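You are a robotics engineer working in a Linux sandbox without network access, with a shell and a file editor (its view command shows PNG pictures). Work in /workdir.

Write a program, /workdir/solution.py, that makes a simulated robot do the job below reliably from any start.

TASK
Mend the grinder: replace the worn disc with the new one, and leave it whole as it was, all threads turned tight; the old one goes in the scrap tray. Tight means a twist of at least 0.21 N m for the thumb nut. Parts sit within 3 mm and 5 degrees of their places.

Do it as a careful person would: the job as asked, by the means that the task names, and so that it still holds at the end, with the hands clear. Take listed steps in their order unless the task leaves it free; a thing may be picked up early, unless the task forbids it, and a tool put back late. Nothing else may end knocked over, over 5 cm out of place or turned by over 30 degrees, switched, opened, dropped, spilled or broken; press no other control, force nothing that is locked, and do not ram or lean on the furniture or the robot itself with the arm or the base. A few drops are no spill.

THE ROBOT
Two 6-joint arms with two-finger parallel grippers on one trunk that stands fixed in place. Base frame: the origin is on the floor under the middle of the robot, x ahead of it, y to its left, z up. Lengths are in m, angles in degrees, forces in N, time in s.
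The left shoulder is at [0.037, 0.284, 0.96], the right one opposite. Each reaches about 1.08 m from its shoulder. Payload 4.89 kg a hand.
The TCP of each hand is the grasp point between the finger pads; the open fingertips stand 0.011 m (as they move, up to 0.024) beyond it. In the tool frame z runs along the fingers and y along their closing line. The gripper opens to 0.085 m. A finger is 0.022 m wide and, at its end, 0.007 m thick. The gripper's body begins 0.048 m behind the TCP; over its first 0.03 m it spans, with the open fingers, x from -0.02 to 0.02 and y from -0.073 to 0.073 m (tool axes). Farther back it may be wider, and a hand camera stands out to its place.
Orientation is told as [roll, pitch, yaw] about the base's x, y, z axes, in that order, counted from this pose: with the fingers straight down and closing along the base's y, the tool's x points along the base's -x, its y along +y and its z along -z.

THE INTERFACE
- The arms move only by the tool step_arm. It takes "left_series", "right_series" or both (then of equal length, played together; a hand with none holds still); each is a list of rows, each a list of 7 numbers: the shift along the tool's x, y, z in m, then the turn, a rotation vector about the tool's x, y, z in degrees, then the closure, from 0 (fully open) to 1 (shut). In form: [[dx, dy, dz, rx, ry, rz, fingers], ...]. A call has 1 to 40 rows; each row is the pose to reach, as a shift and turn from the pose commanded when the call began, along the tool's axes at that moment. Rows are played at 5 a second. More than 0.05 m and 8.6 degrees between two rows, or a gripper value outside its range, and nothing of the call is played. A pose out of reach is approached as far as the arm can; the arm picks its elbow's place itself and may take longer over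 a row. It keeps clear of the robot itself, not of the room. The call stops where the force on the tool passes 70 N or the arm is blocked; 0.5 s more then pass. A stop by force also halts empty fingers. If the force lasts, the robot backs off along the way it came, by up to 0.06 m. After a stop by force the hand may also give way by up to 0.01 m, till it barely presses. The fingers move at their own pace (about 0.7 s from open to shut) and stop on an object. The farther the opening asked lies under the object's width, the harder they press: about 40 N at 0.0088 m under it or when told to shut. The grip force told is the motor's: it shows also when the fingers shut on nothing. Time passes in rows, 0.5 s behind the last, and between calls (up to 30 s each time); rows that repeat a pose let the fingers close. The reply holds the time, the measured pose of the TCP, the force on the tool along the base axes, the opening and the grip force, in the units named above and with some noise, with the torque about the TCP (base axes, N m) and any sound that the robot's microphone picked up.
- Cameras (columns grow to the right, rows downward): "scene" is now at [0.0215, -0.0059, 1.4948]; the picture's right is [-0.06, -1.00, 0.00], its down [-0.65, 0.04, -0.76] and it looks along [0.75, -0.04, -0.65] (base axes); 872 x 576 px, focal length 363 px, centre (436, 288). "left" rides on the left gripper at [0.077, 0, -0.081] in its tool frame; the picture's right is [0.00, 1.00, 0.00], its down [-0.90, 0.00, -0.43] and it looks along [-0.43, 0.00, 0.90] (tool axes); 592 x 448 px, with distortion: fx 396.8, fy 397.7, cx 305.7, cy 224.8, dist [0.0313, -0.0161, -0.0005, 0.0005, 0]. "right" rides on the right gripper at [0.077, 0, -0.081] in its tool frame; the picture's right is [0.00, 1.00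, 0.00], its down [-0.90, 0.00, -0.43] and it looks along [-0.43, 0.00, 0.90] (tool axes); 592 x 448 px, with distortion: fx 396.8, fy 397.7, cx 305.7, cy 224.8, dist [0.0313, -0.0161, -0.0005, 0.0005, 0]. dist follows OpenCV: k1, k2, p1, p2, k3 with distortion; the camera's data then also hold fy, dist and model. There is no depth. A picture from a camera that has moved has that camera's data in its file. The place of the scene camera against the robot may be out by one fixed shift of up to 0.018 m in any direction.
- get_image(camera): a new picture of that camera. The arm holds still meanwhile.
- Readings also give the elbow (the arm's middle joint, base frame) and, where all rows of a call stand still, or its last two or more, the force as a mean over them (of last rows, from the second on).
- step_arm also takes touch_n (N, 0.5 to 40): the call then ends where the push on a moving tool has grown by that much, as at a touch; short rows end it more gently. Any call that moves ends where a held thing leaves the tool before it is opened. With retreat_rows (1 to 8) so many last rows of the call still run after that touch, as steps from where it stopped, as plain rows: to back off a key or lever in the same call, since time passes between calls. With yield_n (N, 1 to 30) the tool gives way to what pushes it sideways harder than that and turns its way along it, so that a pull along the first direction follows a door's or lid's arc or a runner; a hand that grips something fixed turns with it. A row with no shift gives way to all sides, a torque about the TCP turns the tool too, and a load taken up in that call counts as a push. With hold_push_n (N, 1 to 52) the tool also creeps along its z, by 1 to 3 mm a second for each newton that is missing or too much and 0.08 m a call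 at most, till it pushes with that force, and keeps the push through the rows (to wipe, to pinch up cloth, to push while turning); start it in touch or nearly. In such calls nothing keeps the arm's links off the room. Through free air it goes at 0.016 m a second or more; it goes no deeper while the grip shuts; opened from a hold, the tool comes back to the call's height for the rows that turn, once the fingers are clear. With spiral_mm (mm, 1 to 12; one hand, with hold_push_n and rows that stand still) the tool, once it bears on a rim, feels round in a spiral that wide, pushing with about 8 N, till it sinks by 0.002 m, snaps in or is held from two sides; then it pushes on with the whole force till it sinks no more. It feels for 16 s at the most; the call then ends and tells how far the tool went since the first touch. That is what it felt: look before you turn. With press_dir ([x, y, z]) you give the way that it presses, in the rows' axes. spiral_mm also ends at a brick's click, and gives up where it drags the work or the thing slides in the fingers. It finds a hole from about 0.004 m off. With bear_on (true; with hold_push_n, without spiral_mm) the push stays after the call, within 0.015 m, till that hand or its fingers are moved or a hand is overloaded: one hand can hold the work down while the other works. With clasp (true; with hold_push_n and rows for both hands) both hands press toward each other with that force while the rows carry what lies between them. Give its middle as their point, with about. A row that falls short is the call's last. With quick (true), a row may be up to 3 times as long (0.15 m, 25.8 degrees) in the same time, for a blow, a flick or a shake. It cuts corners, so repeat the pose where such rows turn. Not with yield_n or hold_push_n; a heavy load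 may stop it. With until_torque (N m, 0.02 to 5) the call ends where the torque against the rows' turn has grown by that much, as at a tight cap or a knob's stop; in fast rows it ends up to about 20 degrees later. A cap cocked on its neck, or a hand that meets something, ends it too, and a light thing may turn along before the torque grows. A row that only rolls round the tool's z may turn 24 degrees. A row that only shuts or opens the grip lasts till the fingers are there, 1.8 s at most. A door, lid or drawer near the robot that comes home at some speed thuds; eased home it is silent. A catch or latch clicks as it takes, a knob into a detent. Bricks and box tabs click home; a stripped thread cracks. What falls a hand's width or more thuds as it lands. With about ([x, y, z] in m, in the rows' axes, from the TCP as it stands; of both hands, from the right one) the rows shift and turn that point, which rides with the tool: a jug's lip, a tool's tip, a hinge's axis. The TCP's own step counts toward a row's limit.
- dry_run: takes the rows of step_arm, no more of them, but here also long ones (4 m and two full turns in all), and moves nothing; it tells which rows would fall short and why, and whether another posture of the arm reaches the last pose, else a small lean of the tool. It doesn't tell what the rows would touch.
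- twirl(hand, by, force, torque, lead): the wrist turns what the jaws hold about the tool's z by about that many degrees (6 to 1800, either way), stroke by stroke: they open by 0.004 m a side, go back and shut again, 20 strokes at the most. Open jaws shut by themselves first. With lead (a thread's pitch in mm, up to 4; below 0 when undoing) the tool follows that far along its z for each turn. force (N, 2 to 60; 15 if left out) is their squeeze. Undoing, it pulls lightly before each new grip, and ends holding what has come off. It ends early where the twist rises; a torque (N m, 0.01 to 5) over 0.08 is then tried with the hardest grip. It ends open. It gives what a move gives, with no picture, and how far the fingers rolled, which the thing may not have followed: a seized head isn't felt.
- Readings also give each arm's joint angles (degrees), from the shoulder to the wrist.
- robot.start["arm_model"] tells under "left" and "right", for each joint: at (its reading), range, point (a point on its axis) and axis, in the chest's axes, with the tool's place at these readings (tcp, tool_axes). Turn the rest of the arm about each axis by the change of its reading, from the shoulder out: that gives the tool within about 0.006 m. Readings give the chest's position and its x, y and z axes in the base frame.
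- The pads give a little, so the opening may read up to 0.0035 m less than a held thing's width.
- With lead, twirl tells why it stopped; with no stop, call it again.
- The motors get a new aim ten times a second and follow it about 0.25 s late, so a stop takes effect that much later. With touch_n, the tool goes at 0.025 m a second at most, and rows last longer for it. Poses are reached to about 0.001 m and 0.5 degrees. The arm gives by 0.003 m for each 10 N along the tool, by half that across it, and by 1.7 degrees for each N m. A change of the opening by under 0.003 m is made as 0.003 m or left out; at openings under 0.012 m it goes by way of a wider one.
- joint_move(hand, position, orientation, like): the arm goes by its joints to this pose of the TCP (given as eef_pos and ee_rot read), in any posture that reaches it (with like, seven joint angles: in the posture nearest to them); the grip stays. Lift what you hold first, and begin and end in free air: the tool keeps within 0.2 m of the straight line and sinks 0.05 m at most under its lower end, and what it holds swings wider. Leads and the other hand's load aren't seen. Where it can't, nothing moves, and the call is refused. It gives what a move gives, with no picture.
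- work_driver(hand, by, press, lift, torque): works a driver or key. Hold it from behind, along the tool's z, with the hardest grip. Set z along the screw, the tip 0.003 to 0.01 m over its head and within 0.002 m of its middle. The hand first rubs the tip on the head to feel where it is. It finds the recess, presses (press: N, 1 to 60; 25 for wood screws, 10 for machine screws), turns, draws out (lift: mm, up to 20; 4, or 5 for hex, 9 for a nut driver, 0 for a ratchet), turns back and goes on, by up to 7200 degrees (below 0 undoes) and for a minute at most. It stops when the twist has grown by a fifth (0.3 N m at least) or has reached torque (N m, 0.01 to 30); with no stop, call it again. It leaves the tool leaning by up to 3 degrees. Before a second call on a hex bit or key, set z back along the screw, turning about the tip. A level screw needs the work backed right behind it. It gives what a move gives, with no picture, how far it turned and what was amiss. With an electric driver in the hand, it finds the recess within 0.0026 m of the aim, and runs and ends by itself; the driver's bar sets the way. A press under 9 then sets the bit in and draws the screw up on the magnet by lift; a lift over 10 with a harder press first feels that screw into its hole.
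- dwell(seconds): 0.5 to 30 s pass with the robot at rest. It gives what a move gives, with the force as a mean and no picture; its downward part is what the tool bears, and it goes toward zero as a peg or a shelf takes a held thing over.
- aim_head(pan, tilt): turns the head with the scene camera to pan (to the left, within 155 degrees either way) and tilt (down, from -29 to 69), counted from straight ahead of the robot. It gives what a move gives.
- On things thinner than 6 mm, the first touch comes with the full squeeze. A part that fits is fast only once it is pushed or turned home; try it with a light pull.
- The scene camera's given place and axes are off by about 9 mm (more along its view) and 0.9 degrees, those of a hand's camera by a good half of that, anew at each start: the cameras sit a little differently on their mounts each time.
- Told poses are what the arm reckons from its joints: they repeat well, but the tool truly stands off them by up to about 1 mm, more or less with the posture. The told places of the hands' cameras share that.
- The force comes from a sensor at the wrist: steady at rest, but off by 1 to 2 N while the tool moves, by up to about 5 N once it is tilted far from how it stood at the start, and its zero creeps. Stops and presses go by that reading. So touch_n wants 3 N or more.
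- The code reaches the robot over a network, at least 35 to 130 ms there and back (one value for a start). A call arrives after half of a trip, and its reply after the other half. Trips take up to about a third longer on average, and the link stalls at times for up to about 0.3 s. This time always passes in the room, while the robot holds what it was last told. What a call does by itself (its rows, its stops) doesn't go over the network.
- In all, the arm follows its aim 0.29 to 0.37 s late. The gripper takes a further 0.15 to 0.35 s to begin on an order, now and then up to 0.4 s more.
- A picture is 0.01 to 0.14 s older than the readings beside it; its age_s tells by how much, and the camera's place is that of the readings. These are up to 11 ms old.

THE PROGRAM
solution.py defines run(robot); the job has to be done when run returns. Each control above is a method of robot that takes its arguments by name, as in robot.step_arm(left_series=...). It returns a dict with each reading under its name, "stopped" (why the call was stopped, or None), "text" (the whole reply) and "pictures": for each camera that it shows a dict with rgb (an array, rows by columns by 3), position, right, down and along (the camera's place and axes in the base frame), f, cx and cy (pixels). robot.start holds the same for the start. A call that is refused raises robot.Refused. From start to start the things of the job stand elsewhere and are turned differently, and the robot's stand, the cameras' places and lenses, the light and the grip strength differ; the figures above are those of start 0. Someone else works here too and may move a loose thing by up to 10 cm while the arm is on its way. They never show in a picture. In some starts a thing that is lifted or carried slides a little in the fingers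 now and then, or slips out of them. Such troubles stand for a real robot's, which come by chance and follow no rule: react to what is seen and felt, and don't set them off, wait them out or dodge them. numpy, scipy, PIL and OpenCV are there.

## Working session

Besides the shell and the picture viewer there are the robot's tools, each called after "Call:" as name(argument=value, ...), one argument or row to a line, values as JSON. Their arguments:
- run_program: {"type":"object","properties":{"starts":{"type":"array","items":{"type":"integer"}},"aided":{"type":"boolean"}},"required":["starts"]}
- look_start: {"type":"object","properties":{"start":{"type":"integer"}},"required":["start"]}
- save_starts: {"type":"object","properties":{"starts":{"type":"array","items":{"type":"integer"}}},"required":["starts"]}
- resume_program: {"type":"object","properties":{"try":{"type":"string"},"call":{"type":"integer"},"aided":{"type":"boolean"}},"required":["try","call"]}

Start 0 reads:
time: 0.0
left_eef_pos: [0.5214, 0.2046, 1.1372]
left_ee_rot: [0.0, 0.0, 0.0]
left_ft_force: [0.2, 0.0, -0.1]
left_ft_torque: [0.0, 0.02, 0.0]
left_finger_gap: 0.0851
left_finger_force: 0.1
left_joint angles: [9.8, -0.1, 0.0, 91.0, 90.9, 90.0, 9.8]
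left_elbow: [0.0579, 0.4131, 1.3849]
right_eef_pos: [0.5772, -0.2163, 1.1178]
right_ee_rot: [0.0, 0.0, -0.1]
right_ft_force: [0.3, 0.0, 0.1]
right_ft_torque: [0.0, 0.05, 0.0]
right_finger_gap: 0.0851
right_finger_force: 0.1
right_joint angles: [7.5, 6.5, 0.0, 86.8, 93.3, 90.0, 7.6]
right_elbow: [0.1071, -0.4071, 1.382]
chest position: [-0.0, -0.0, 0.9599]
chest axes: [[1.0, -0.0002, 0.0], [0.0002, 1.0, 0.0], [0.0, 0.0, 1.0]]
head pan, tilt: [-3.2, 40.9]
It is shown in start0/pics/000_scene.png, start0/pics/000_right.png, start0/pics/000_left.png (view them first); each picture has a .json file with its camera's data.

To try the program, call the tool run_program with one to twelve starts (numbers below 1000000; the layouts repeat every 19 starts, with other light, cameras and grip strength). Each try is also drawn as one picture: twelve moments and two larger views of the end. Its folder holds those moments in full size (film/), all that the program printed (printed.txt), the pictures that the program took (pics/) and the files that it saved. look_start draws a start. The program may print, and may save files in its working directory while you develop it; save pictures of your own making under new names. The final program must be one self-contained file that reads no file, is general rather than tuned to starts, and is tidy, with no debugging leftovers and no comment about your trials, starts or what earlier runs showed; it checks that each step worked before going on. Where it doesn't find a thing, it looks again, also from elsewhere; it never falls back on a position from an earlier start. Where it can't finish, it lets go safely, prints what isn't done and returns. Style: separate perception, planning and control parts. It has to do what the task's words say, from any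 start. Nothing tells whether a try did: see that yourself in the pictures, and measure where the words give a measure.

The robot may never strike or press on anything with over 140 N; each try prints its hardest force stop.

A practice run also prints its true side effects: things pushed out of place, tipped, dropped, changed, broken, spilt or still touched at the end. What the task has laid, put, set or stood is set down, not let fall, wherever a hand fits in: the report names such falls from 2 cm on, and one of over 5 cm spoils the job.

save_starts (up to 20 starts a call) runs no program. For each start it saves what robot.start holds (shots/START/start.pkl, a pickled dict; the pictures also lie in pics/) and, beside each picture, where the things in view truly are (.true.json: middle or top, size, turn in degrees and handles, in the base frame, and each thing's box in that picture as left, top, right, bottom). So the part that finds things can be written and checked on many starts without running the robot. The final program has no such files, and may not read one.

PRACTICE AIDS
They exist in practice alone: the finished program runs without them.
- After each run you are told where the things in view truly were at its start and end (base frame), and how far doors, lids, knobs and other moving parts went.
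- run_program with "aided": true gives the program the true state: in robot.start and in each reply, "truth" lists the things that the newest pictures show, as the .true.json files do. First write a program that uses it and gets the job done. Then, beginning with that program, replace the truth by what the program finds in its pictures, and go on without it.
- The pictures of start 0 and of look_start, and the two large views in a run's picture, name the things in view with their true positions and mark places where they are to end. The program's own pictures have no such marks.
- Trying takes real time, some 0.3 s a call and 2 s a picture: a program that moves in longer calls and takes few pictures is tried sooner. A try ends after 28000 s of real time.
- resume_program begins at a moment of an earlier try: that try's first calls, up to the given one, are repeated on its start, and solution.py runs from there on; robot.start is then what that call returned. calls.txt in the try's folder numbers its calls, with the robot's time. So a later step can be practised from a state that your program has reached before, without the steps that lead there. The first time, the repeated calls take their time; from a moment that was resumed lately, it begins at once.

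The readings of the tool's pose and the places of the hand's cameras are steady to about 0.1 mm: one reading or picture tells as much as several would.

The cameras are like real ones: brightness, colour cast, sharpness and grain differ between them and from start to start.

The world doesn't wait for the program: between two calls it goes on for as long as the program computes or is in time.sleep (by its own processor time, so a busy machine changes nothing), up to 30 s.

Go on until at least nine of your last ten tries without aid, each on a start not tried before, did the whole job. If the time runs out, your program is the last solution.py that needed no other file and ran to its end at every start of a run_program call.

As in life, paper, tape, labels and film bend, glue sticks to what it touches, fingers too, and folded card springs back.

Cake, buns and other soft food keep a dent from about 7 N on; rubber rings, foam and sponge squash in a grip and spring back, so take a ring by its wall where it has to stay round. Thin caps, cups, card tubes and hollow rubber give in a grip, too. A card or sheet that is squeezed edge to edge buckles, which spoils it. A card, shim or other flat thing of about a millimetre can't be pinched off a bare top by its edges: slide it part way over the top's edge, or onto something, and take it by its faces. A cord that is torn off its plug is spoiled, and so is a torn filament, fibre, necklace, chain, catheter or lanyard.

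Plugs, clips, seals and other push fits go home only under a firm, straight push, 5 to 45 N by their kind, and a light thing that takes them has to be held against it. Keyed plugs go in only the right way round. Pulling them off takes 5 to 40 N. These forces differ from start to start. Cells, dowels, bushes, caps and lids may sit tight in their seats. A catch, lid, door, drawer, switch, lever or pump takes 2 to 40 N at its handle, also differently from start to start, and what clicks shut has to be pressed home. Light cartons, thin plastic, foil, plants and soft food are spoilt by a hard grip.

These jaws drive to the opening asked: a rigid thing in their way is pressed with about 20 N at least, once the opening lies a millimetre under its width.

```bash
cd /workdir; ls -laR . | head -60; for f in start0/pics/*.json; do echo $f; cat $f; echo; done; nproc; free -g; python3 -c "import cv2, numpy, scipy; print(cv2.__version__, numpy.__version__, scipy.__version__)"
```

```text
.:
total 16
drwxr-xr-x  4 agent agent 4096 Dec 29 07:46 .
drwxr-xr-x 22 root  root  4096 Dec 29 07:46 ..
drwxr-xr-x  2 agent agent 4096 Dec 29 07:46 pics
drwxr-xr-x  3 agent agent 4096 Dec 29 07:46 start0

./pics:
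total 8
drwxr-xr-x 2 agent agent 4096 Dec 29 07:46 .
drwxr-xr-x 4 agent agent 4096 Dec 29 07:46 ..

./start0:
total 12
drwxr-xr-x 3 agent agent 4096 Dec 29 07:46 .
drwxr-xr-x 4 agent agent 4096 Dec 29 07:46 ..
drwxr-xr-x 2 agent agent 4096 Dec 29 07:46 pics

./start0/pics:
total 1176
drwxr-xr-x 2 agent agent   4096 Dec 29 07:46 .
drwxr-xr-x 3 agent agent   4096 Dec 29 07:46 ..
-rw-r--r-- 1 agent agent    273 Jan  1  1970 000_left.json
-rw-r--r-- 1 agent agent 319658 Jan  1  1970 000_left.png
-rw-r--r-- 1 agent agent    277 Jan  1  1970 000_right.json
-rw-r--r-- 1 agent agent 321521 Jan  1  1970 000_right.png
-rw-r--r-- 1 agent agent    200 Jan  1  1970 000_scene.json
-rw-r--r-- 1 agent agent 533277 Jan  1  1970 000_scene.png
start0/pics/000_left.json
{"position": [0.4435, 0.2044, 1.2179], "right": [0.0008, 1.0, -0.0012], "down": [0.902, -0.0001, 0.4317], "along": [0.4317, -0.0014, -0.902], "f": 396.8, "cx": 305.7, "cy": 224.8, "fy": 397.7, "dist": [0.0313, -0.0161, -0.0005, 0.0005, 0], "model": "radial", "age_s": 0.04}
start0/pics/000_right.json
{"position": [0.5009, -0.2164, 1.1995], "right": [0.0019, 1.0, -0.0007], "down": [0.9019, -0.0015, 0.4319], "along": [0.4319, -0.0014, -0.9019], "f": 396.8, "cx": 305.7, "cy": 224.8, "fy": 397.7, "dist": [0.0313, -0.0161, -0.0005, 0.0005, 0], "model": "radial", "age_s": 0.022}
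start0/pics/000_scene.json
{"position": [0.0215, -0.0059, 1.4948], "right": [-0.0552, -0.9985, 0.0], "down": [-0.6539, 0.0362, -0.7558], "along": [0.7546, -0.0417, -0.6549], "f": 362.7, "cx": 436.0, "cy": 288.0, "age_s": 0.042}
2
               total        used        free      shared  buff/cache   available
Mem:               3           0           3           0           0           3
Swap:              0           0           0
4.12.0 2.3.5 1.16.1
```

View /workdir/start0/pics/000_scene.png

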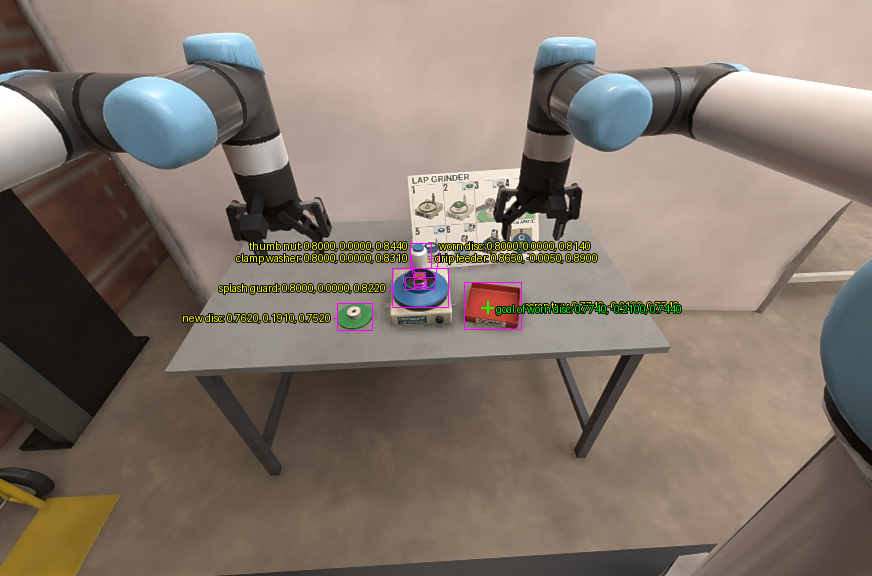

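View /workdir/start0/pics/000_right.png

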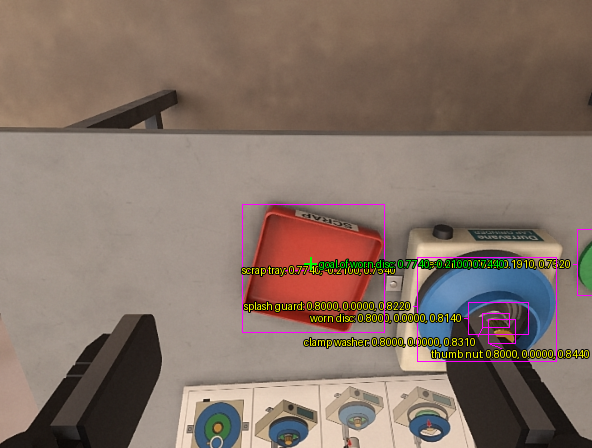

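View /workdir/start0/pics/000_left.png

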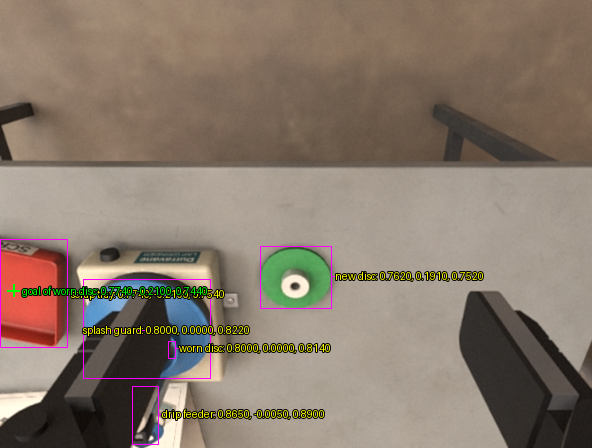

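Call:
save_starts(
  starts=[0,1,2,3,4,5,6,7,8,9,10,11,12,13,14,15,16,17,18],
)

```text
shots/0: start.pkl, pics/000_scene.true.json, pics/000_right.true.json, pics/000_left.true.json
shots/1: start.pkl, pics/000_scene.true.json, pics/000_right.true.json, pics/000_left.true.json
shots/2: start.pkl, pics/000_scene.true.json, pics/000_right.true.json, pics/000_left.true.json
shots/3: start.pkl, pics/000_scene.true.json, pics/000_right.true.json, pics/000_left.true.json
shots/4: start.pkl, pics/000_scene.true.json, pics/000_right.true.json, pics/000_left.true.json
shots/5: start.pkl, pics/000_scene.true.json, pics/000_right.true.json, pics/000_left.true.json
shots/6: start.pkl, pics/000_scene.true.json, pics/000_right.true.json, pics/000_left.true.json
shots/7: start.pkl, pics/000_scene.true.json, pics/000_right.true.json, pics/000_left.true.json
shots/8: start.pkl, pics/000_scene.true.json, pics/000_right.true.json, pics/000_left.true.json
shots/9: start.pkl, pics/000_scene.true.json, pics/000_right.true.json, pics/000_left.true.json
shots/10: start.pkl, pics/000_scene.true.json, pics/000_right.true.json, pics/000_left.true.json
shots/11: start.pkl, pics/000_scene.true.json, pics/000_right.true.json, pics/000_left.true.json
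shots/12: start.pkl, pics/000_scene.true.json, pics/000_right.true.json, pics/000_left.true.json
shots/13: start.pkl, pics/000_scene.true.json, pics/000_right.true.json, pics/000_left.true.json
shots/14: start.pkl, pics/000_scene.true.json, pics/000_right.true.json, pics/000_left.true.json
shots/15: start.pkl, pics/000_scene.true.json, pics/000_right.true.json, pics/000_left.true.json
shots/16: start.pkl, pics/000_scene.true.json, pics/000_right.true.json, pics/000_left.true.json
shots/17: start.pkl, pics/000_scene.true.json, pics/000_right.true.json, pics/000_left.true.json
shots/18: start.pkl, pics/000_scene.true.json, pics/000_right.true.json, pics/000_left.true.json
```

```bash
cd /workdir; ls shots/0/pics; cat shots/0/pics/000_scene.true.json; echo; python3 -c "
import pickle
d=pickle.load(open('shots/0/start.pkl','rb'))
for k,v in d.items():
    if k=='pictures': 
        for c,p in v.items(): print(c,{a:(b if a!='rgb' else b.shape) for a,b in p.items()})
    else: print(k,repr(v))
"
```

```text
000_left.json
000_left.png
000_left.true.json
000_right.json
000_right.png
000_right.true.json
000_scene.json
000_scene.png
000_scene.true.json
{"time_s": 0.0, "things": [{"name": "new disc", "centre": [0.762, 0.191, 0.752], "size": [0.101, 0.101, 0.024], "yaw": 129.0, "tilt": 0, "foot_top_z": [0.74, 0.764], "box": [337, 303, 372, 330]}, {"name": "clamp washer", "centre": [0.8, 0.0, 0.831], "size": [0.035, 0.035, 0.009], "yaw": -90.0, "tilt": 0, "foot_top_z": [0.826, 0.835], "box": [414, 279, 426, 287]}, {"name": "splash guard", "centre": [0.8, 0.0, 0.822], "size": [0.161, 0.161, 0.04], "yaw": -90.0, "tilt": 0, "foot_top_z": [0.802, 0.842], "box": [392, 268, 448, 307]}, {"name": "drip feeder", "centre": [0.865, -0.005, 0.89], "size": [0.056, 0.085, 0.061], "yaw": -90.0, "tilt":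 2, "foot_top_z": [0.858, 0.922], "box": [410, 243, 431, 268]}, {"name": "thumb nut", "centre": [0.8, 0.0, 0.844], "size": [0.03, 0.03, 0.018], "yaw": -90.0, "tilt": 0, "foot_top_z": [0.835, 0.853], "box": [414, 272, 425, 284]}, {"name": "worn disc", "centre": [0.8, 0.0, 0.814], "size": [0.101, 0.101, 0.024], "yaw": -90.0, "tilt": 0, "foot_top_z": [0.802, 0.826], "box": [405, 277, 435, 289]}, {"name": "lap scrap", "top": [0.774, -0.21, 0.744], "size": [0.144, 0.144], "yaw": -105.0}, {"name": "scrap tray", "centre": [0.774, -0.21, 0.754], "size": [0.15, 0.15, 0.028], "yaw": -105.0, "tilt": 0, "foot_top_z": [0.74, 0.768], "box": [464, 282, 521, 329]}]}
stopped None
text 'time: 0.0\nleft_eef_pos: [0.5214, 0.2046, 1.1372]\nleft_ee_rot: [0.0, 0.0, 0.0]\nleft_ft_force: [0.2, 0.0, -0.1]\nleft_ft_torque: [0.0, 0.02, 0.0]\nleft_finger_gap: 0.0851\nleft_finger_force: 0.1\nleft_joint angles: [9.8, -0.1, 0.0, 91.0, 90.9, 90.0, 9.8]\nleft_elbow: [0.0579, 0.4131, 1.3849]\nright_eef_pos: [0.5772, -0.2163, 1.1178]\nright_ee_rot: [0.0, 0.0, -0.1]\nright_ft_force: [0.3, 0.0, 0.1]\nright_ft_torque: [0.0, 0.05, 0.0]\nright_finger_gap: 0.0851\nright_finger_force: 0.1\nright_joint angles: [7.5, 6.5, 0.0, 86.8, 93.3, 90.0, 7.6]\nright_elbow: [0.1071, -0.4071, 1.382]\nchest position: [-0.0, -0.0, 0.9599]\nchest axes: [[1.0, -0.0002, 0.0], [0.0002, 1.0, 0.0], [0.0, 0.0, 1.0]]\nhead pan, tilt: [-3.2, 40.9]'
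time 0.0
left_eef_pos [0.5214, 0.2046, 1.1372]
left_ee_rot [0.0, 0.0, 0.0]
left_ft_force [0.2, 0.0, -0.1]
left_ft_torque [0.0, 0.02, 0.0]
left_finger_gap 0.0851
left_finger_force 0.1
left_joint angles [9.8, -0.1, 0.0, 91.0, 90.9, 90.0, 9.8]
left_elbow [0.0579, 0.4131, 1.3849]
right_eef_pos [0.5772, -0.2163, 1.1178]
right_ee_rot [0.0, 0.0, -0.1]
right_ft_force [0.3, 0.0, 0.1]
right_ft_torque [0.0, 0.05, 0.0]
right_finger_gap 0.0851
right_finger_force 0.1
right_joint angles [7.5, 6.5, 0.0, 86.8, 93.3, 90.0, 7.6]
right_elbow [0.1071, -0.4071, 1.382]
chest position [-0.0, -0.0, 0.9599]
chest axes [[1.0, -0.0002, 0.0], [0.0002, 1.0, 0.0], [0.0, 0.0, 1.0]]
head pan, tilt [-3.2, 40.9]
scene {'position': array([ 0.0215, -0.0059,  1.4948]), 'right': array([-0.0552, -0.9985,  0.    ]), 'down': array([-0.6539,  0.0362, -0.7558]), 'along': array([ 0.7546, -0.0417, -0.6549]), 'f': 362.7, 'cx': 436.0, 'cy': 288.0, 'age_s': 0.042, 'rgb': (576, 872, 3)}
right {'position': array([ 0.5009, -0.2164,  1.1995]), 'right': array([ 1.9e-03,  1.0e+00, -7.0e-04]), 'down': array([ 0.9019, -0.0015,  0.4319]), 'along': array([ 0.4319, -0.0014, -0.9019]), 'f': 396.8, 'cx': 305.7, 'cy': 224.8, 'fy': 397.7, 'dist': array([ 0.0313, -0.0161, -0.0005,  0.0005,  0.    ]), 'model': 'radial', 'age_s': 0.022, 'rgb': (448, 592, 3)}
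left {'position': array([0.4435, 0.2044, 1.2179]), 'right': array([ 8.0e-04,  1.0e+00, -1.2e-03]), 'down': array([ 9.020e-01, -1.000e-04,  4.317e-01]), 'along': array([ 0.4317, -0.0014, -0.902 ]), 'f': 396.8, 'cx': 305.7, 'cy': 224.8, 'fy': 397.7, 'dist': array([ 0.0313, -0.0161, -0.0005,  0.0005,  0.    ]), 'model': 'radial', 'age_s': 0.04, 'rgb': (448, 592, 3)}
arm_model {'left': {'at': [9.75, -0.09, 0.01, 90.96, 90.89, 89.99, 9.78], 'range': [[-170.0, 170.0], [-95.0, 112.0], [0.0, 0.0], [2.0, 164.0], [-66.0, 273.0], [-170.0, 170.0], [-175.0, 175.0]], 'point': [[0.06, 0.42, 0.0], [0.0366, 0.284, 0.0], [0.0366, 0.284, 0.0], [0.0581, 0.4132, 0.425], [0.4444, 0.3468, 0.4191], [0.4229, 0.2217, 0.4191], [0.5215, 0.2047, 0.3191]], 'axis': [[0.0, 0.0, -1.0], [0.1694, 0.9856, 0.0], [0.0, 0.0, 0.0], [0.1694, 0.9856, 0.0], [-0.1694, -0.9856, 0.0], [0.9856, -0.1694, 0.0004], [-0.0004, 0.0003, 1.0]], 'slides': [False, False, False, False, False, False, False], 'tcp': [0.5216, 0.2047, 0.1771], 'tool_axes': [[-1.0, -0.0005, -0.0004], [-0.0005, 1.0, -0.0003], [0.0004, -0.0003, -1.0]]}, 'right': {'at': [7.55, 6.49, 0.0, 86.79, 93.3, 89.99, 7.59], 'range': [[-170.0, 170.0], [-95.0, 112.0], [0.0, 0.0], [2.0, 164.0], [-66.0, 273.0], [-170.0, 170.0], [-175.0, 175.0]], 'point': [[0.06, -0.42, 0.0], [0.0419, -0.2832, 0.0], [0.0419, -0.2832, 0.0], [0.1067, -0.4067, 0.4223], [0.4947, -0.3554, 0.3999], [0.478, -0.2295, 0.3999], [0.5772, -0.2163, 0.2999]], 'axis': [[0.0, 0.0, 1.0], [-0.1313, 0.9913, 0.0], [0.0, 0.0, 0.0], [-0.1313, 0.9913, 0.0], [0.1313, -0.9913, 0.0], [-0.9913, -0.1313, -0.0004], [0.0003, 0.0001, -1.0]], 'slides': [False, False, False, False, False, False, False], 'tcp': [0.5772, -0.2163, 0.1578], 'tool_axes': [[-1.0, 0.0008, -0.0003], [0.0008, 1.0, 0.0001], [0.0003, 0.0001, -1.0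]]}}
```

```bash
cd /workdir; python3 -c "
import cv2,numpy as np
ims=[cv2.imread(f'shots/{i}/pics/000_scene.png') for i in range(19)]
print([i.shape for i in ims])
for k in range(0,19,6):
    g=[cv2.resize(i,(654,432),interpolation=cv2.INTER_AREA) for i in ims[k:k+6]]
    while len(g)<6: g.append(np.zeros_like(g[0]))
    cv2.imwrite(f'/tmp/m{k}.png',np.vstack([np.hstack(g[:3]),np.hstack(g[3:])]))
cv2.imwrite('/tmp/c.png',cv2.resize(ims[0][160:350,320:560],None,fx=5,fy=5,interpolation=cv2.INTER_CUBIC))
"
```

```text
[(576, 872, 3), (576, 872, 3), (576, 872, 3), (576, 872, 3), (576, 872, 3), (576, 872, 3), (576, 872, 3), (576, 872, 3), (576, 872, 3), (576, 872, 3), (576, 872, 3), (576, 872, 3), (576, 872, 3), (576, 872, 3), (576, 872, 3), (576, 872, 3), (576, 872, 3), (576, 872, 3), (576, 872, 3)]
```

View /tmp/m0.png

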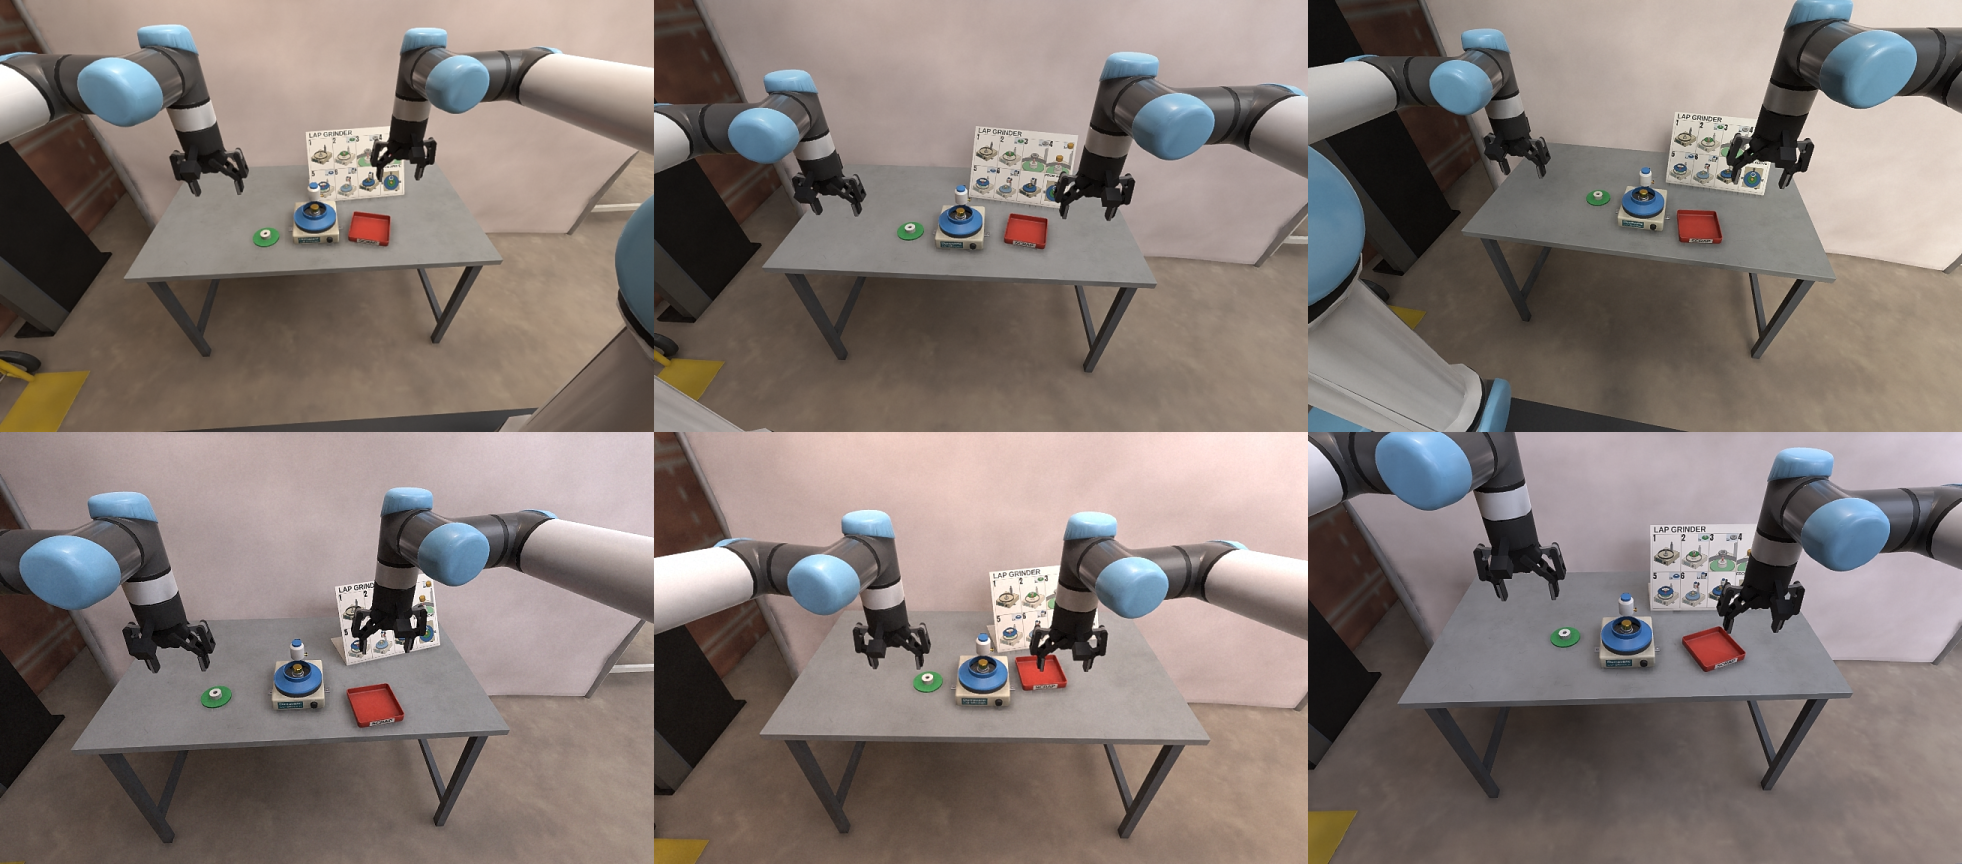

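View /tmp/c.png

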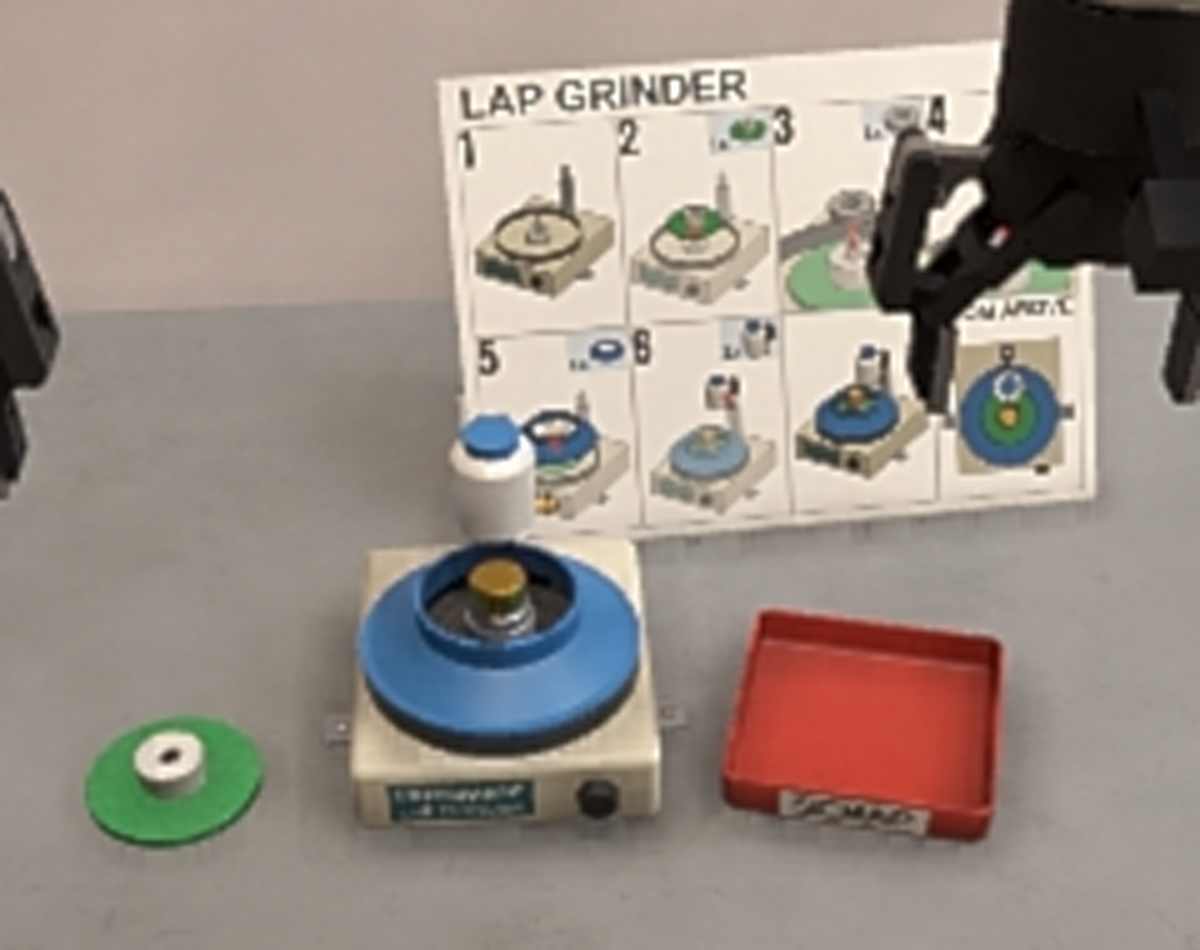

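```bash
cd /workdir; python3 -c "
import json,pickle
for i in range(19):
    T={}
    for c in ['scene','left','right']:
        for t in json.load(open(f'shots/{i}/pics/000_{c}.true.json'))['things']: T[t['name']]=t
    d=pickle.load(open(f'shots/{i}/start.pkl','rb'))
    print(i,d['left_eef_pos'],d['right_eef_pos'],d['head pan, tilt'])
    for n,t in sorted(T.items()):
        if n!='lap scrap':print('   ',n,t.get('centre',t.get('top')),t['size'],t['yaw'],t.get('tilt'),t.get('foot_top_z'))
"
```

```text
0 [0.5214, 0.2046, 1.1372] [0.5772, -0.2163, 1.1178] [-3.2, 40.9]
    clamp washer [0.8, 0.0, 0.831] [0.035, 0.035, 0.009] -90.0 0 [0.826, 0.835]
    drip feeder [0.865, -0.005, 0.89] [0.056, 0.085, 0.061] -90.0 2 [0.858, 0.922]
    new disc [0.762, 0.191, 0.752] [0.101, 0.101, 0.024] 129.0 0 [0.74, 0.764]
    scrap tray [0.774, -0.21, 0.754] [0.15, 0.15, 0.028] -105.0 0 [0.74, 0.768]
    splash guard [0.8, 0.0, 0.822] [0.161, 0.161, 0.04] -90.0 0 [0.802, 0.842]
    thumb nut [0.8, 0.0, 0.844] [0.03, 0.03, 0.018] -90.0 0 [0.835, 0.853]
    worn disc [0.8, 0.0, 0.814] [0.101, 0.101, 0.024] -90.0 0 [0.802, 0.826]
1 [0.5569, 0.3516, 1.0711] [0.5194, -0.2083, 1.1151] [3.3, 38.5]
    clamp washer [0.85, 0.1, 0.831] [0.035, 0.035, 0.009] -90.0 0 [0.826, 0.835]
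    drip feeder [0.915, 0.095, 0.89] [0.056, 0.085, 0.061] -90.0 2 [0.858, 0.922]
    new disc [0.852, 0.293, 0.752] [0.101, 0.101, 0.024] 137.0 0 [0.74, 0.764]
    splash guard [0.85, 0.1, 0.822] [0.161, 0.161, 0.04] -90.0 0 [0.802, 0.842]
    thumb nut [0.85, 0.1, 0.844] [0.03, 0.03, 0.018] -90.0 0 [0.835, 0.853]
    worn disc [0.85, 0.1, 0.814] [0.101, 0.101, 0.024] -90.0 0 [0.802, 0.826]
2 [0.5674, 0.3687, 1.0933] [0.5324, -0.1754, 1.1551] [8.7, 41.6]
    clamp washer [0.85, 0.1, 0.831] [0.035, 0.035, 0.009] -90.0 0 [0.826, 0.835]
    drip feeder [0.915, 0.095, 0.89] [0.056, 0.085, 0.061] -90.0 2 [0.858, 0.922]
    new disc [0.919, 0.297, 0.752] [0.101, 0.101, 0.024] 93.0 0 [0.74, 0.764]
    splash guard [0.85, 0.1, 0.822] [0.161, 0.161, 0.04] -90.0 0 [0.802, 0.842]
    thumb nut [0.85, 0.1, 0.844] [0.03, 0.03, 0.018] -90.0 0 [0.835, 0.853]
    worn disc [0.85, 0.1, 0.814] [0.101, 0.101, 0.024] -90.0 0 [0.802, 0.826]
3 [0.4982, 0.2563, 1.1185] [0.5387, -0.1539, 1.1159] [-3.4, 36.9]
    clamp washer [0.8, 0.05, 0.831] [0.035, 0.035, 0.009] -90.0 0 [0.826, 0.835]
    drip feeder [0.865, 0.045, 0.89] [0.056, 0.085, 0.061] -90.0 2 [0.858, 0.922]
    new disc [0.787, 0.329, 0.752] [0.101, 0.101, 0.024] -133.0 0 [0.74, 0.764]
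    scrap tray [0.713, -0.196, 0.754] [0.15, 0.15, 0.028] -81.0 0 [0.74, 0.768]
    splash guard [0.8, 0.05, 0.822] [0.161, 0.161, 0.04] -90.0 0 [0.802, 0.842]
    thumb nut [0.8, 0.05, 0.844] [0.03, 0.03, 0.018] -90.0 0 [0.835, 0.853]
    worn disc [0.8, 0.05, 0.814] [0.101, 0.101, 0.024] -90.0 0 [0.802, 0.826]
4 [0.5322, 0.1755, 1.0713] [0.5338, -0.1724, 1.0688] [1.0, 36.8]
    clamp washer [0.8, 0.0, 0.831] [0.035, 0.035, 0.009] -90.0 0 [0.826, 0.835]
    drip feeder [0.865, -0.005, 0.89] [0.056, 0.085, 0.061] -90.0 2 [0.858, 0.922]
    new disc [0.824, 0.189, 0.752] [0.101, 0.101, 0.024] 104.0 0 [0.74, 0.764]
    splash guard [0.8, 0.0, 0.822] [0.161, 0.161, 0.04] -90.0 0 [0.802, 0.842]
    thumb nut [0.8, 0.0, 0.844] [0.03, 0.03, 0.018] -90.0 0 [0.835, 0.853]
    worn disc [0.8, 0.0, 0.814] [0.101, 0.101, 0.024] -90.0 0 [0.802, 0.826]
5 [0.5321, 0.176, 1.1421] [0.5036, -0.2471, 1.0768] [-0.8, 43.1]
    clamp washer [0.8, 0.0, 0.831] [0.035, 0.035, 0.009] -90.0 0 [0.826, 0.835]
    drip feeder [0.865, -0.005, 0.89] [0.056, 0.085, 0.061] -90.0 2 [0.858, 0.922]
    new disc [0.865, 0.21, 0.752] [0.101, 0.101, 0.024] -22.0 0 [0.74, 0.764]
    scrap tray [0.783, -0.276, 0.754] [0.15, 0.15, 0.028] -69.0 0 [0.74, 0.768]
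    splash guard [0.8, 0.0, 0.822] [0.161, 0.161, 0.04] -90.0 0 [0.802, 0.842]
    thumb nut [0.8, 0.0, 0.844] [0.03, 0.03, 0.018] -90.0 0 [0.835, 0.853]
    worn disc [0.8, 0.0, 0.814] [0.101, 0.101, 0.024] -90.0 0 [0.802, 0.826]
6 [0.6198, 0.2871, 1.0582] [0.5106, -0.2306, 1.0783] [-2.1, 40.6]
    clamp washer [0.8, 0.0, 0.831] [0.035, 0.035, 0.009] -90.0 0 [0.826, 0.835]
    drip feeder [0.865, -0.005, 0.89] [0.056, 0.085, 0.061] -90.0 2 [0.858, 0.922]
    new disc [0.86, 0.219, 0.752] [0.101, 0.101, 0.024] -39.0 0 [0.74, 0.764]
    scrap tray [0.761, -0.218, 0.754] [0.15, 0.15, 0.028] -81.0 0 [0.74, 0.768]
    splash guard [0.8, 0.0, 0.822] [0.161, 0.161, 0.04] -90.0 0 [0.802, 0.842]
    thumb nut [0.8, 0.0, 0.844] [0.03, 0.03, 0.018] -90.0 0 [0.835, 0.853]
    worn disc [0.8, 0.0, 0.814] [0.101, 0.101, 0.024] -90.0 0 [0.802, 0.826]
7 [0.5956, 0.2073, 1.0548] [0.5252, -0.31, 1.1099] [0.0, 33.8]
    clamp washer [0.8, -0.1, 0.831] [0.035, 0.035, 0.009] -90.0 0 [0.826, 0.835]
    drip feeder [0.865, -0.105, 0.89] [0.056, 0.085, 0.061] -90.0 2 [0.858, 0.922]
    new disc [0.807, 0.124, 0.752] [0.101, 0.101, 0.024] 173.0 0 [0.74, 0.764]
    splash guard [0.8, -0.1, 0.822] [0.161, 0.161, 0.04] -90.0 0 [0.802, 0.842]
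    thumb nut [0.8, -0.1, 0.844] [0.03, 0.03, 0.018] -90.0 0 [0.835, 0.853]
    worn disc [0.8, -0.1, 0.814] [0.101, 0.101, 0.024] -90.0 0 [0.802, 0.826]
8 [0.6699, 0.3164, 1.0633] [0.5121, -0.2271, 1.1243] [5.8, 41.8]
    clamp washer [0.8, 0.05, 0.831] [0.035, 0.035, 0.009] -90.0 0 [0.826, 0.835]
    drip feeder [0.865, 0.045, 0.89] [0.056, 0.085, 0.061] -90.0 2 [0.858, 0.922]
    new disc [0.693, 0.308, 0.752] [0.101, 0.101, 0.024] 133.0 0 [0.74, 0.764]
    splash guard [0.8, 0.05, 0.822] [0.161, 0.161, 0.04] -90.0 0 [0.802, 0.842]
    thumb nut [0.8, 0.05, 0.844] [0.03, 0.03, 0.018] -90.0 0 [0.835, 0.853]
    worn disc [0.8, 0.05, 0.814] [0.101, 0.101, 0.024] -90.0 0 [0.802, 0.826]
9 [0.5228, 0.2028, 1.0464] [0.5389, -0.2928, 1.0575] [-6.9, 40.7]
    clamp washer [0.8, 0.0, 0.831] [0.035, 0.035, 0.009] -90.0 0 [0.826, 0.835]
    drip feeder [0.865, -0.005, 0.89] [0.056, 0.085, 0.061] -90.0 2 [0.858, 0.922]
    new disc [0.787, 0.216, 0.752] [0.101, 0.101, 0.024] -92.0 0 [0.74, 0.764]
    scrap tray [0.787, -0.262, 0.754] [0.15, 0.15, 0.028] -110.0 0 [0.74, 0.768]
    splash guard [0.8, 0.0, 0.822] [0.161, 0.161, 0.04] -90.0 0 [0.802, 0.842]
    thumb nut [0.8, 0.0, 0.844] [0.03, 0.03, 0.018] -90.0 0 [0.835, 0.853]
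    worn disc [0.8, 0.0, 0.814] [0.101, 0.101, 0.024] -90.0 0 [0.802, 0.826]
10 [0.5285, 0.1866, 1.1331] [0.5134, -0.2244, 1.1181] [-5.5, 40.7]
    clamp washer [0.8, 0.0, 0.831] [0.035, 0.035, 0.009] -90.0 0 [0.826, 0.835]
    drip feeder [0.865, -0.005, 0.89] [0.056, 0.085, 0.061] -90.0 2 [0.858, 0.922]
    new disc [0.829, 0.187, 0.752] [0.101, 0.101, 0.024] -32.0 0 [0.74, 0.764]
    splash guard [0.8, 0.0, 0.822] [0.161, 0.161, 0.04] -90.0 0 [0.802, 0.842]
    thumb nut [0.8, 0.0, 0.844] [0.03, 0.03, 0.018] -90.0 0 [0.835, 0.853]
    worn disc [0.8, 0.0, 0.814] [0.101, 0.101, 0.024] -90.0 0 [0.802, 0.826]
11 [0.5332, 0.1713, 1.1467] [0.6145, -0.257, 1.08] [-0.5, 39.5]
    clamp washer [0.8, -0.05, 0.831] [0.035, 0.035, 0.009] -90.0 0 [0.826, 0.835]
    drip feeder [0.865, -0.055, 0.89] [0.056, 0.085, 0.061] -90.0 2 [0.858, 0.922]
    new disc [0.849, 0.294, 0.752] [0.101, 0.101, 0.024] 49.0 0 [0.74, 0.764]
    scrap tray [0.852, -0.322, 0.754] [0.15, 0.15, 0.028] -105.0 0 [0.74, 0.768]
    splash guard [0.8, -0.05, 0.822] [0.161, 0.161, 0.04] -90.0 0 [0.802, 0.842]
    thumb nut [0.8, -0.05, 0.844] [0.03, 0.03, 0.018] -90.0 0 [0.835, 0.853]
    worn disc [0.8, -0.05, 0.814] [0.101, 0.101, 0.024] -90.0 0 [0.802, 0.826]
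12 [0.5282, 0.1866, 1.0871] [0.5353, -0.276, 1.1302] [-2.2, 40.9]
    clamp washer [0.8, -0.05, 0.831] [0.035, 0.035, 0.009] -90.0 0 [0.826, 0.835]
    drip feeder [0.865, -0.055, 0.89] [0.056, 0.085, 0.061] -90.0 2 [0.858, 0.922]
    new disc [0.761, 0.145, 0.752] [0.101, 0.101, 0.024] 39.0 0 [0.74, 0.764]
    scrap tray [0.744, -0.246, 0.754] [0.15, 0.15, 0.028] -89.0 0 [0.74, 0.768]
    splash guard [0.8, -0.05, 0.822] [0.161, 0.161, 0.04] -90.0 0 [0.802, 0.842]
    thumb nut [0.8, -0.05, 0.844] [0.03, 0.03, 0.018] -90.0 0 [0.835, 0.853]
    worn disc [0.8, -0.05, 0.814] [0.101, 0.101, 0.024] -90.0 0 [0.802, 0.826]
13 [0.6347, 0.3364, 1.1186] [0.536, -0.1639, 1.1539] [2.8, 41.2]
    clamp washer [0.8, 0.1, 0.831] [0.035, 0.035, 0.009] -90.0 0 [0.826, 0.835]
    drip feeder [0.865, 0.095, 0.89] [0.056, 0.085, 0.061] -90.0 2 [0.858, 0.922]
    new disc [0.786, 0.321, 0.752] [0.101, 0.101, 0.024] -39.0 0 [0.74, 0.764]
    splash guard [0.8, 0.1, 0.822] [0.161, 0.161, 0.04] -90.0 0 [0.802, 0.842]
    thumb nut [0.8, 0.1, 0.844] [0.03, 0.03, 0.018] -90.0 0 [0.835, 0.853]
    worn disc [0.8, 0.1, 0.814] [0.101, 0.101, 0.024] -90.0 0 [0.802, 0.826]
14 [0.4993, 0.254, 1.1276] [0.5867, -0.2494, 1.0574] [-4.0, 40.4]
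    clamp washer [0.8, 0.0, 0.831] [0.035, 0.035, 0.009] -90.0 0 [0.826, 0.835]
    drip feeder [0.865, -0.005, 0.89] [0.056, 0.085, 0.061] -90.0 2 [0.858, 0.922]
    new disc [0.803, 0.165, 0.752] [0.101, 0.101, 0.024] 157.0 0 [0.74, 0.764]
    scrap tray [0.837, -0.269, 0.754] [0.15, 0.15, 0.028] -89.0 0 [0.74, 0.768]
    splash guard [0.8, 0.0, 0.822] [0.161, 0.161, 0.04] -90.0 0 [0.802, 0.842]
    thumb nut [0.8, 0.0, 0.844] [0.03, 0.03, 0.018] -90.0 0 [0.835, 0.853]
    worn disc [0.8, 0.0, 0.814] [0.101, 0.101, 0.024] -90.0 0 [0.802, 0.826]
15 [0.5354, 0.1659, 1.1118] [0.6206, -0.2569, 1.0712] [-5.8, 30.5]
    clamp washer [0.8, -0.05, 0.831] [0.035, 0.035, 0.009] -90.0 0 [0.826, 0.835]
    drip feeder [0.865, -0.055, 0.89] [0.056, 0.085, 0.061] -90.0 2 [0.858, 0.922]
    new disc [0.822, 0.213, 0.752] [0.101, 0.101, 0.024] 8.0 0 [0.74, 0.764]
    scrap tray [0.79, -0.296, 0.754] [0.15, 0.15, 0.028] -83.0 0 [0.74, 0.768]
    splash guard [0.8, -0.05, 0.822] [0.161, 0.161, 0.04] -90.0 0 [0.802, 0.842]
    thumb nut [0.8, -0.05, 0.844] [0.03, 0.03, 0.018] -90.0 0 [0.835, 0.853]
    worn disc [0.8, -0.05, 0.814] [0.101, 0.101, 0.024] -90.0 0 [0.802, 0.826]
16 [0.5646, 0.2186, 1.0676] [0.529, -0.1849, 1.1229] [-5.7, 43.0]
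    clamp washer [0.8, 0.0, 0.831] [0.035, 0.035, 0.009] -90.0 0 [0.826, 0.835]
    drip feeder [0.865, -0.005, 0.89] [0.056, 0.085, 0.061] -90.0 2 [0.858, 0.922]
    new disc [0.738, 0.263, 0.752] [0.101, 0.101, 0.024] 172.0 0 [0.74, 0.764]
    splash guard [0.8, 0.0, 0.822] [0.161, 0.161, 0.04] -90.0 0 [0.802, 0.842]
    thumb nut [0.8, 0.0, 0.844] [0.03, 0.03, 0.018] -90.0 0 [0.835, 0.853]
    worn disc [0.8, 0.0, 0.814] [0.101, 0.101, 0.024] -90.0 0 [0.802, 0.826]
17 [0.5967, 0.3092, 1.0532] [0.5289, -0.1839, 1.0964] [8.0, 39.1]
    clamp washer [0.8, 0.1, 0.831] [0.035, 0.035, 0.009] -90.0 0 [0.826, 0.835]
    drip feeder [0.865, 0.095, 0.89] [0.056, 0.085, 0.061] -90.0 2 [0.858, 0.922]
    new disc [0.948, 0.338, 0.752] [0.101, 0.101, 0.024] 155.0 0 [0.74, 0.764]
    scrap tray [0.747, -0.131, 0.754] [0.15, 0.15, 0.028] -101.0 0 [0.74, 0.768]
    splash guard [0.8, 0.1, 0.822] [0.161, 0.161, 0.04] -90.0 0 [0.802, 0.842]
    thumb nut [0.8, 0.1, 0.844] [0.03, 0.03, 0.018] -90.0 0 [0.835, 0.853]
    worn disc [0.8, 0.1, 0.814] [0.101, 0.101, 0.024] -90.0 0 [0.802, 0.826]
18 [0.652, 0.3239, 1.0831] [0.67, -0.3141, 1.0648] [2.1, 36.0]
    clamp washer [0.8, 0.0, 0.831] [0.035, 0.035, 0.009] -90.0 0 [0.826, 0.835]
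    drip feeder [0.865, -0.005, 0.89] [0.056, 0.085, 0.061] -90.0 2 [0.858, 0.922]
    new disc [0.75, 0.291, 0.752] [0.101, 0.101, 0.024] -101.0 0 [0.74, 0.764]
    scrap tray [0.818, -0.249, 0.754] [0.15, 0.15, 0.028] -87.0 0 [0.74, 0.768]
    splash guard [0.8, 0.0, 0.822] [0.161, 0.161, 0.04] -90.0 0 [0.802, 0.842]
    thumb nut [0.8, 0.0, 0.844] [0.03, 0.03, 0.018] -90.0 0 [0.835, 0.853]
    worn disc [0.8, 0.0, 0.814] [0.101, 0.101, 0.024] -90.0 0 [0.802, 0.826]
```

```bash
mkdir -p /workdir/dev; cd /workdir; cat > dev/lib0.py <<'EOF'
import numpy as np, cv2, pickle
from scipy.spatial.transform import Rotation as Rot
R0=np.diag([-1.,1.,-1.])
def rot_of(rpy): return Rot.from_euler('xyz',rpy,degrees=True).as_matrix()@R0
def rpy_of(R): return Rot.from_matrix(R@R0.T).as_euler('xyz',degrees=True)
class Arm:
    def __init__(s,robot,side):
        s.robot,s.side=robot,side
        s.take(robot.start); s.grip=0.0 if s.gap>0.08 else (1.0 if s.r[side+'_finger_force']>5 else 1-s.gap/0.085)
    def take(s,r):
        s.r=r; k=s.side
        s.p=np.array(r[k+'_eef_pos']); s.R=rot_of(r[k+'_ee_rot']); s.gap=r[k+'_finger_gap']
        s.f=np.array(r[k+'_ft_force']); s.t=np.array(r[k+'_ft_torque'])
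        return r
    def rows(s,p,R,step=0.04,ang=8.,grip=None):
        d=s.R.T@(np.array(p)-s.p); rv=Rot.from_matrix(s.R.T@R).as_rotvec(degrees=True)
        n=int(max(1,np.ceil(np.linalg.norm(d)/step),np.ceil(np.linalg.norm(rv)/ang)))
        g=s.grip if grip is None else grip
        return [[*(d*k/n),*(rv*k/n),g] for k in range(1,n+1)]
    def step(s,rows,**kw):
        rows=[[float(x) for x in r] for r in rows]
        s.grip=rows[-1][6]
        return s.take(s.robot.step_arm(**{s.side+'_series':rows},**kw))
    def go(s,p,R=None,step=0.04,ang=8.,grip=None,hold=0,**kw):
        R=s.R if R is None else R
        while True:
            rows=s.rows(p,R,step,ang,grip)
            rows=rows+[rows[-1]]*hold
            r=s.step(rows[:40],**kw)
            if len(rows)<=40 or r['stopped']: break
        return r
    def fingers(s,g,n=1):
        return s.step([[0,0,0,0,0,0,g]]*n)
    def open_to(s,gap): return s.fingers(1-gap/0.085)
    def show(s,tag=''):
        k=s.side
        print(tag,'t',s.r['time'],'p',s.p,'rot',s.r[k+'_ee_rot'],'gap',s.gap,'gf',s.r[k+'_finger_force'],'F',s.f,'T',s.t,'J',s.r[k+'_joint angles'],'stop',s.r['stopped'])
        extra=[l for l in s.r['text'].split('\n') if not l.startswith(('left_','right_','time','chest','head'))]
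        if extra: print('   ',extra)
    def pic(s,name=None):
        r=s.robot.get_image(camera=s.side); P=r['pictures'][s.side]
        if name:
            pickle.dump(dict(P=P,p=s.p,R=s.R,truth=r.get('truth')),open(name+'.pkl','wb'))
        return P
CAM=np.array([0.077,0,-0.081]); LOOK=np.array([-0.4317,0,0.902])
def view(arm,target,dist,rpy,**kw):
    R=rot_of(rpy)
    p=np.array(target)-R@LOOK*dist-R@CAM
    return arm.go(p,R,**kw)
EOF
cat > dev/e1.py <<'EOF'
def run(robot):
    L=Arm(robot,'left'); R=Arm(robot,'right')
    print(robot.start.get('truth'))
    G=np.array([0.8,0,0.83])
    L.go([0.5,0.4,1.15]);L.show()
    print(L.r['text']); print(L.r.keys()); print(L.r['pictures'].keys())
    # card
    view(R,[1.02,-0.17,0.87],0.30,[0,-40,0]); R.show(); R.pic('card')
    view(R,G+[0.02,0,0],0.30,[0,0,0]); R.show(); R.pic('v0')
    view(R,G+[0.02,0,0],0.27,[0,25,0]); R.show(); R.pic('v1')
    view(R,G+[0.05,0,0.03],0.25,[0,0,0]); R.show(); R.pic('v2')
    view(R,G+[0.06,0,0.04],0.24,[0,0,60]); R.show(); R.pic('v3')
    view(R,G+[0.06,0,0.04],0.24,[0,-25,90]); R.show(); R.pic('v4')
    view(R,G+[0.06,0,0.04],0.24,[0,0,130]); R.show(); R.pic('v5')
    view(R,G+[0.06,0,0.04],0.26,[0,0,30]); R.show()
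    view(R,G+[0.04,0,0.03],0.25,[0,-40,0]); R.show(); R.pic('v6')
    R.go([0.55,-0.3,1.1],rot_of([0,0,0]))
    view(L,G+[0.06,0,0.04],0.26,[0,0,-45]); L.show(); L.pic('v7')
    view(L,G+[0.06,0,0.04],0.24,[0,-30,-90]); L.show(); L.pic('v8')
    view(L,[0.762,0.191,0.752],0.3,[0,0,0]); L.show();
    view(L,[0.762,0.191,0.752],0.18,[0,0,0]); L.show(); L.pic('v9')
EOF
cat dev/lib0.py dev/e1.py > solution.py
```

```text
(no output)
```

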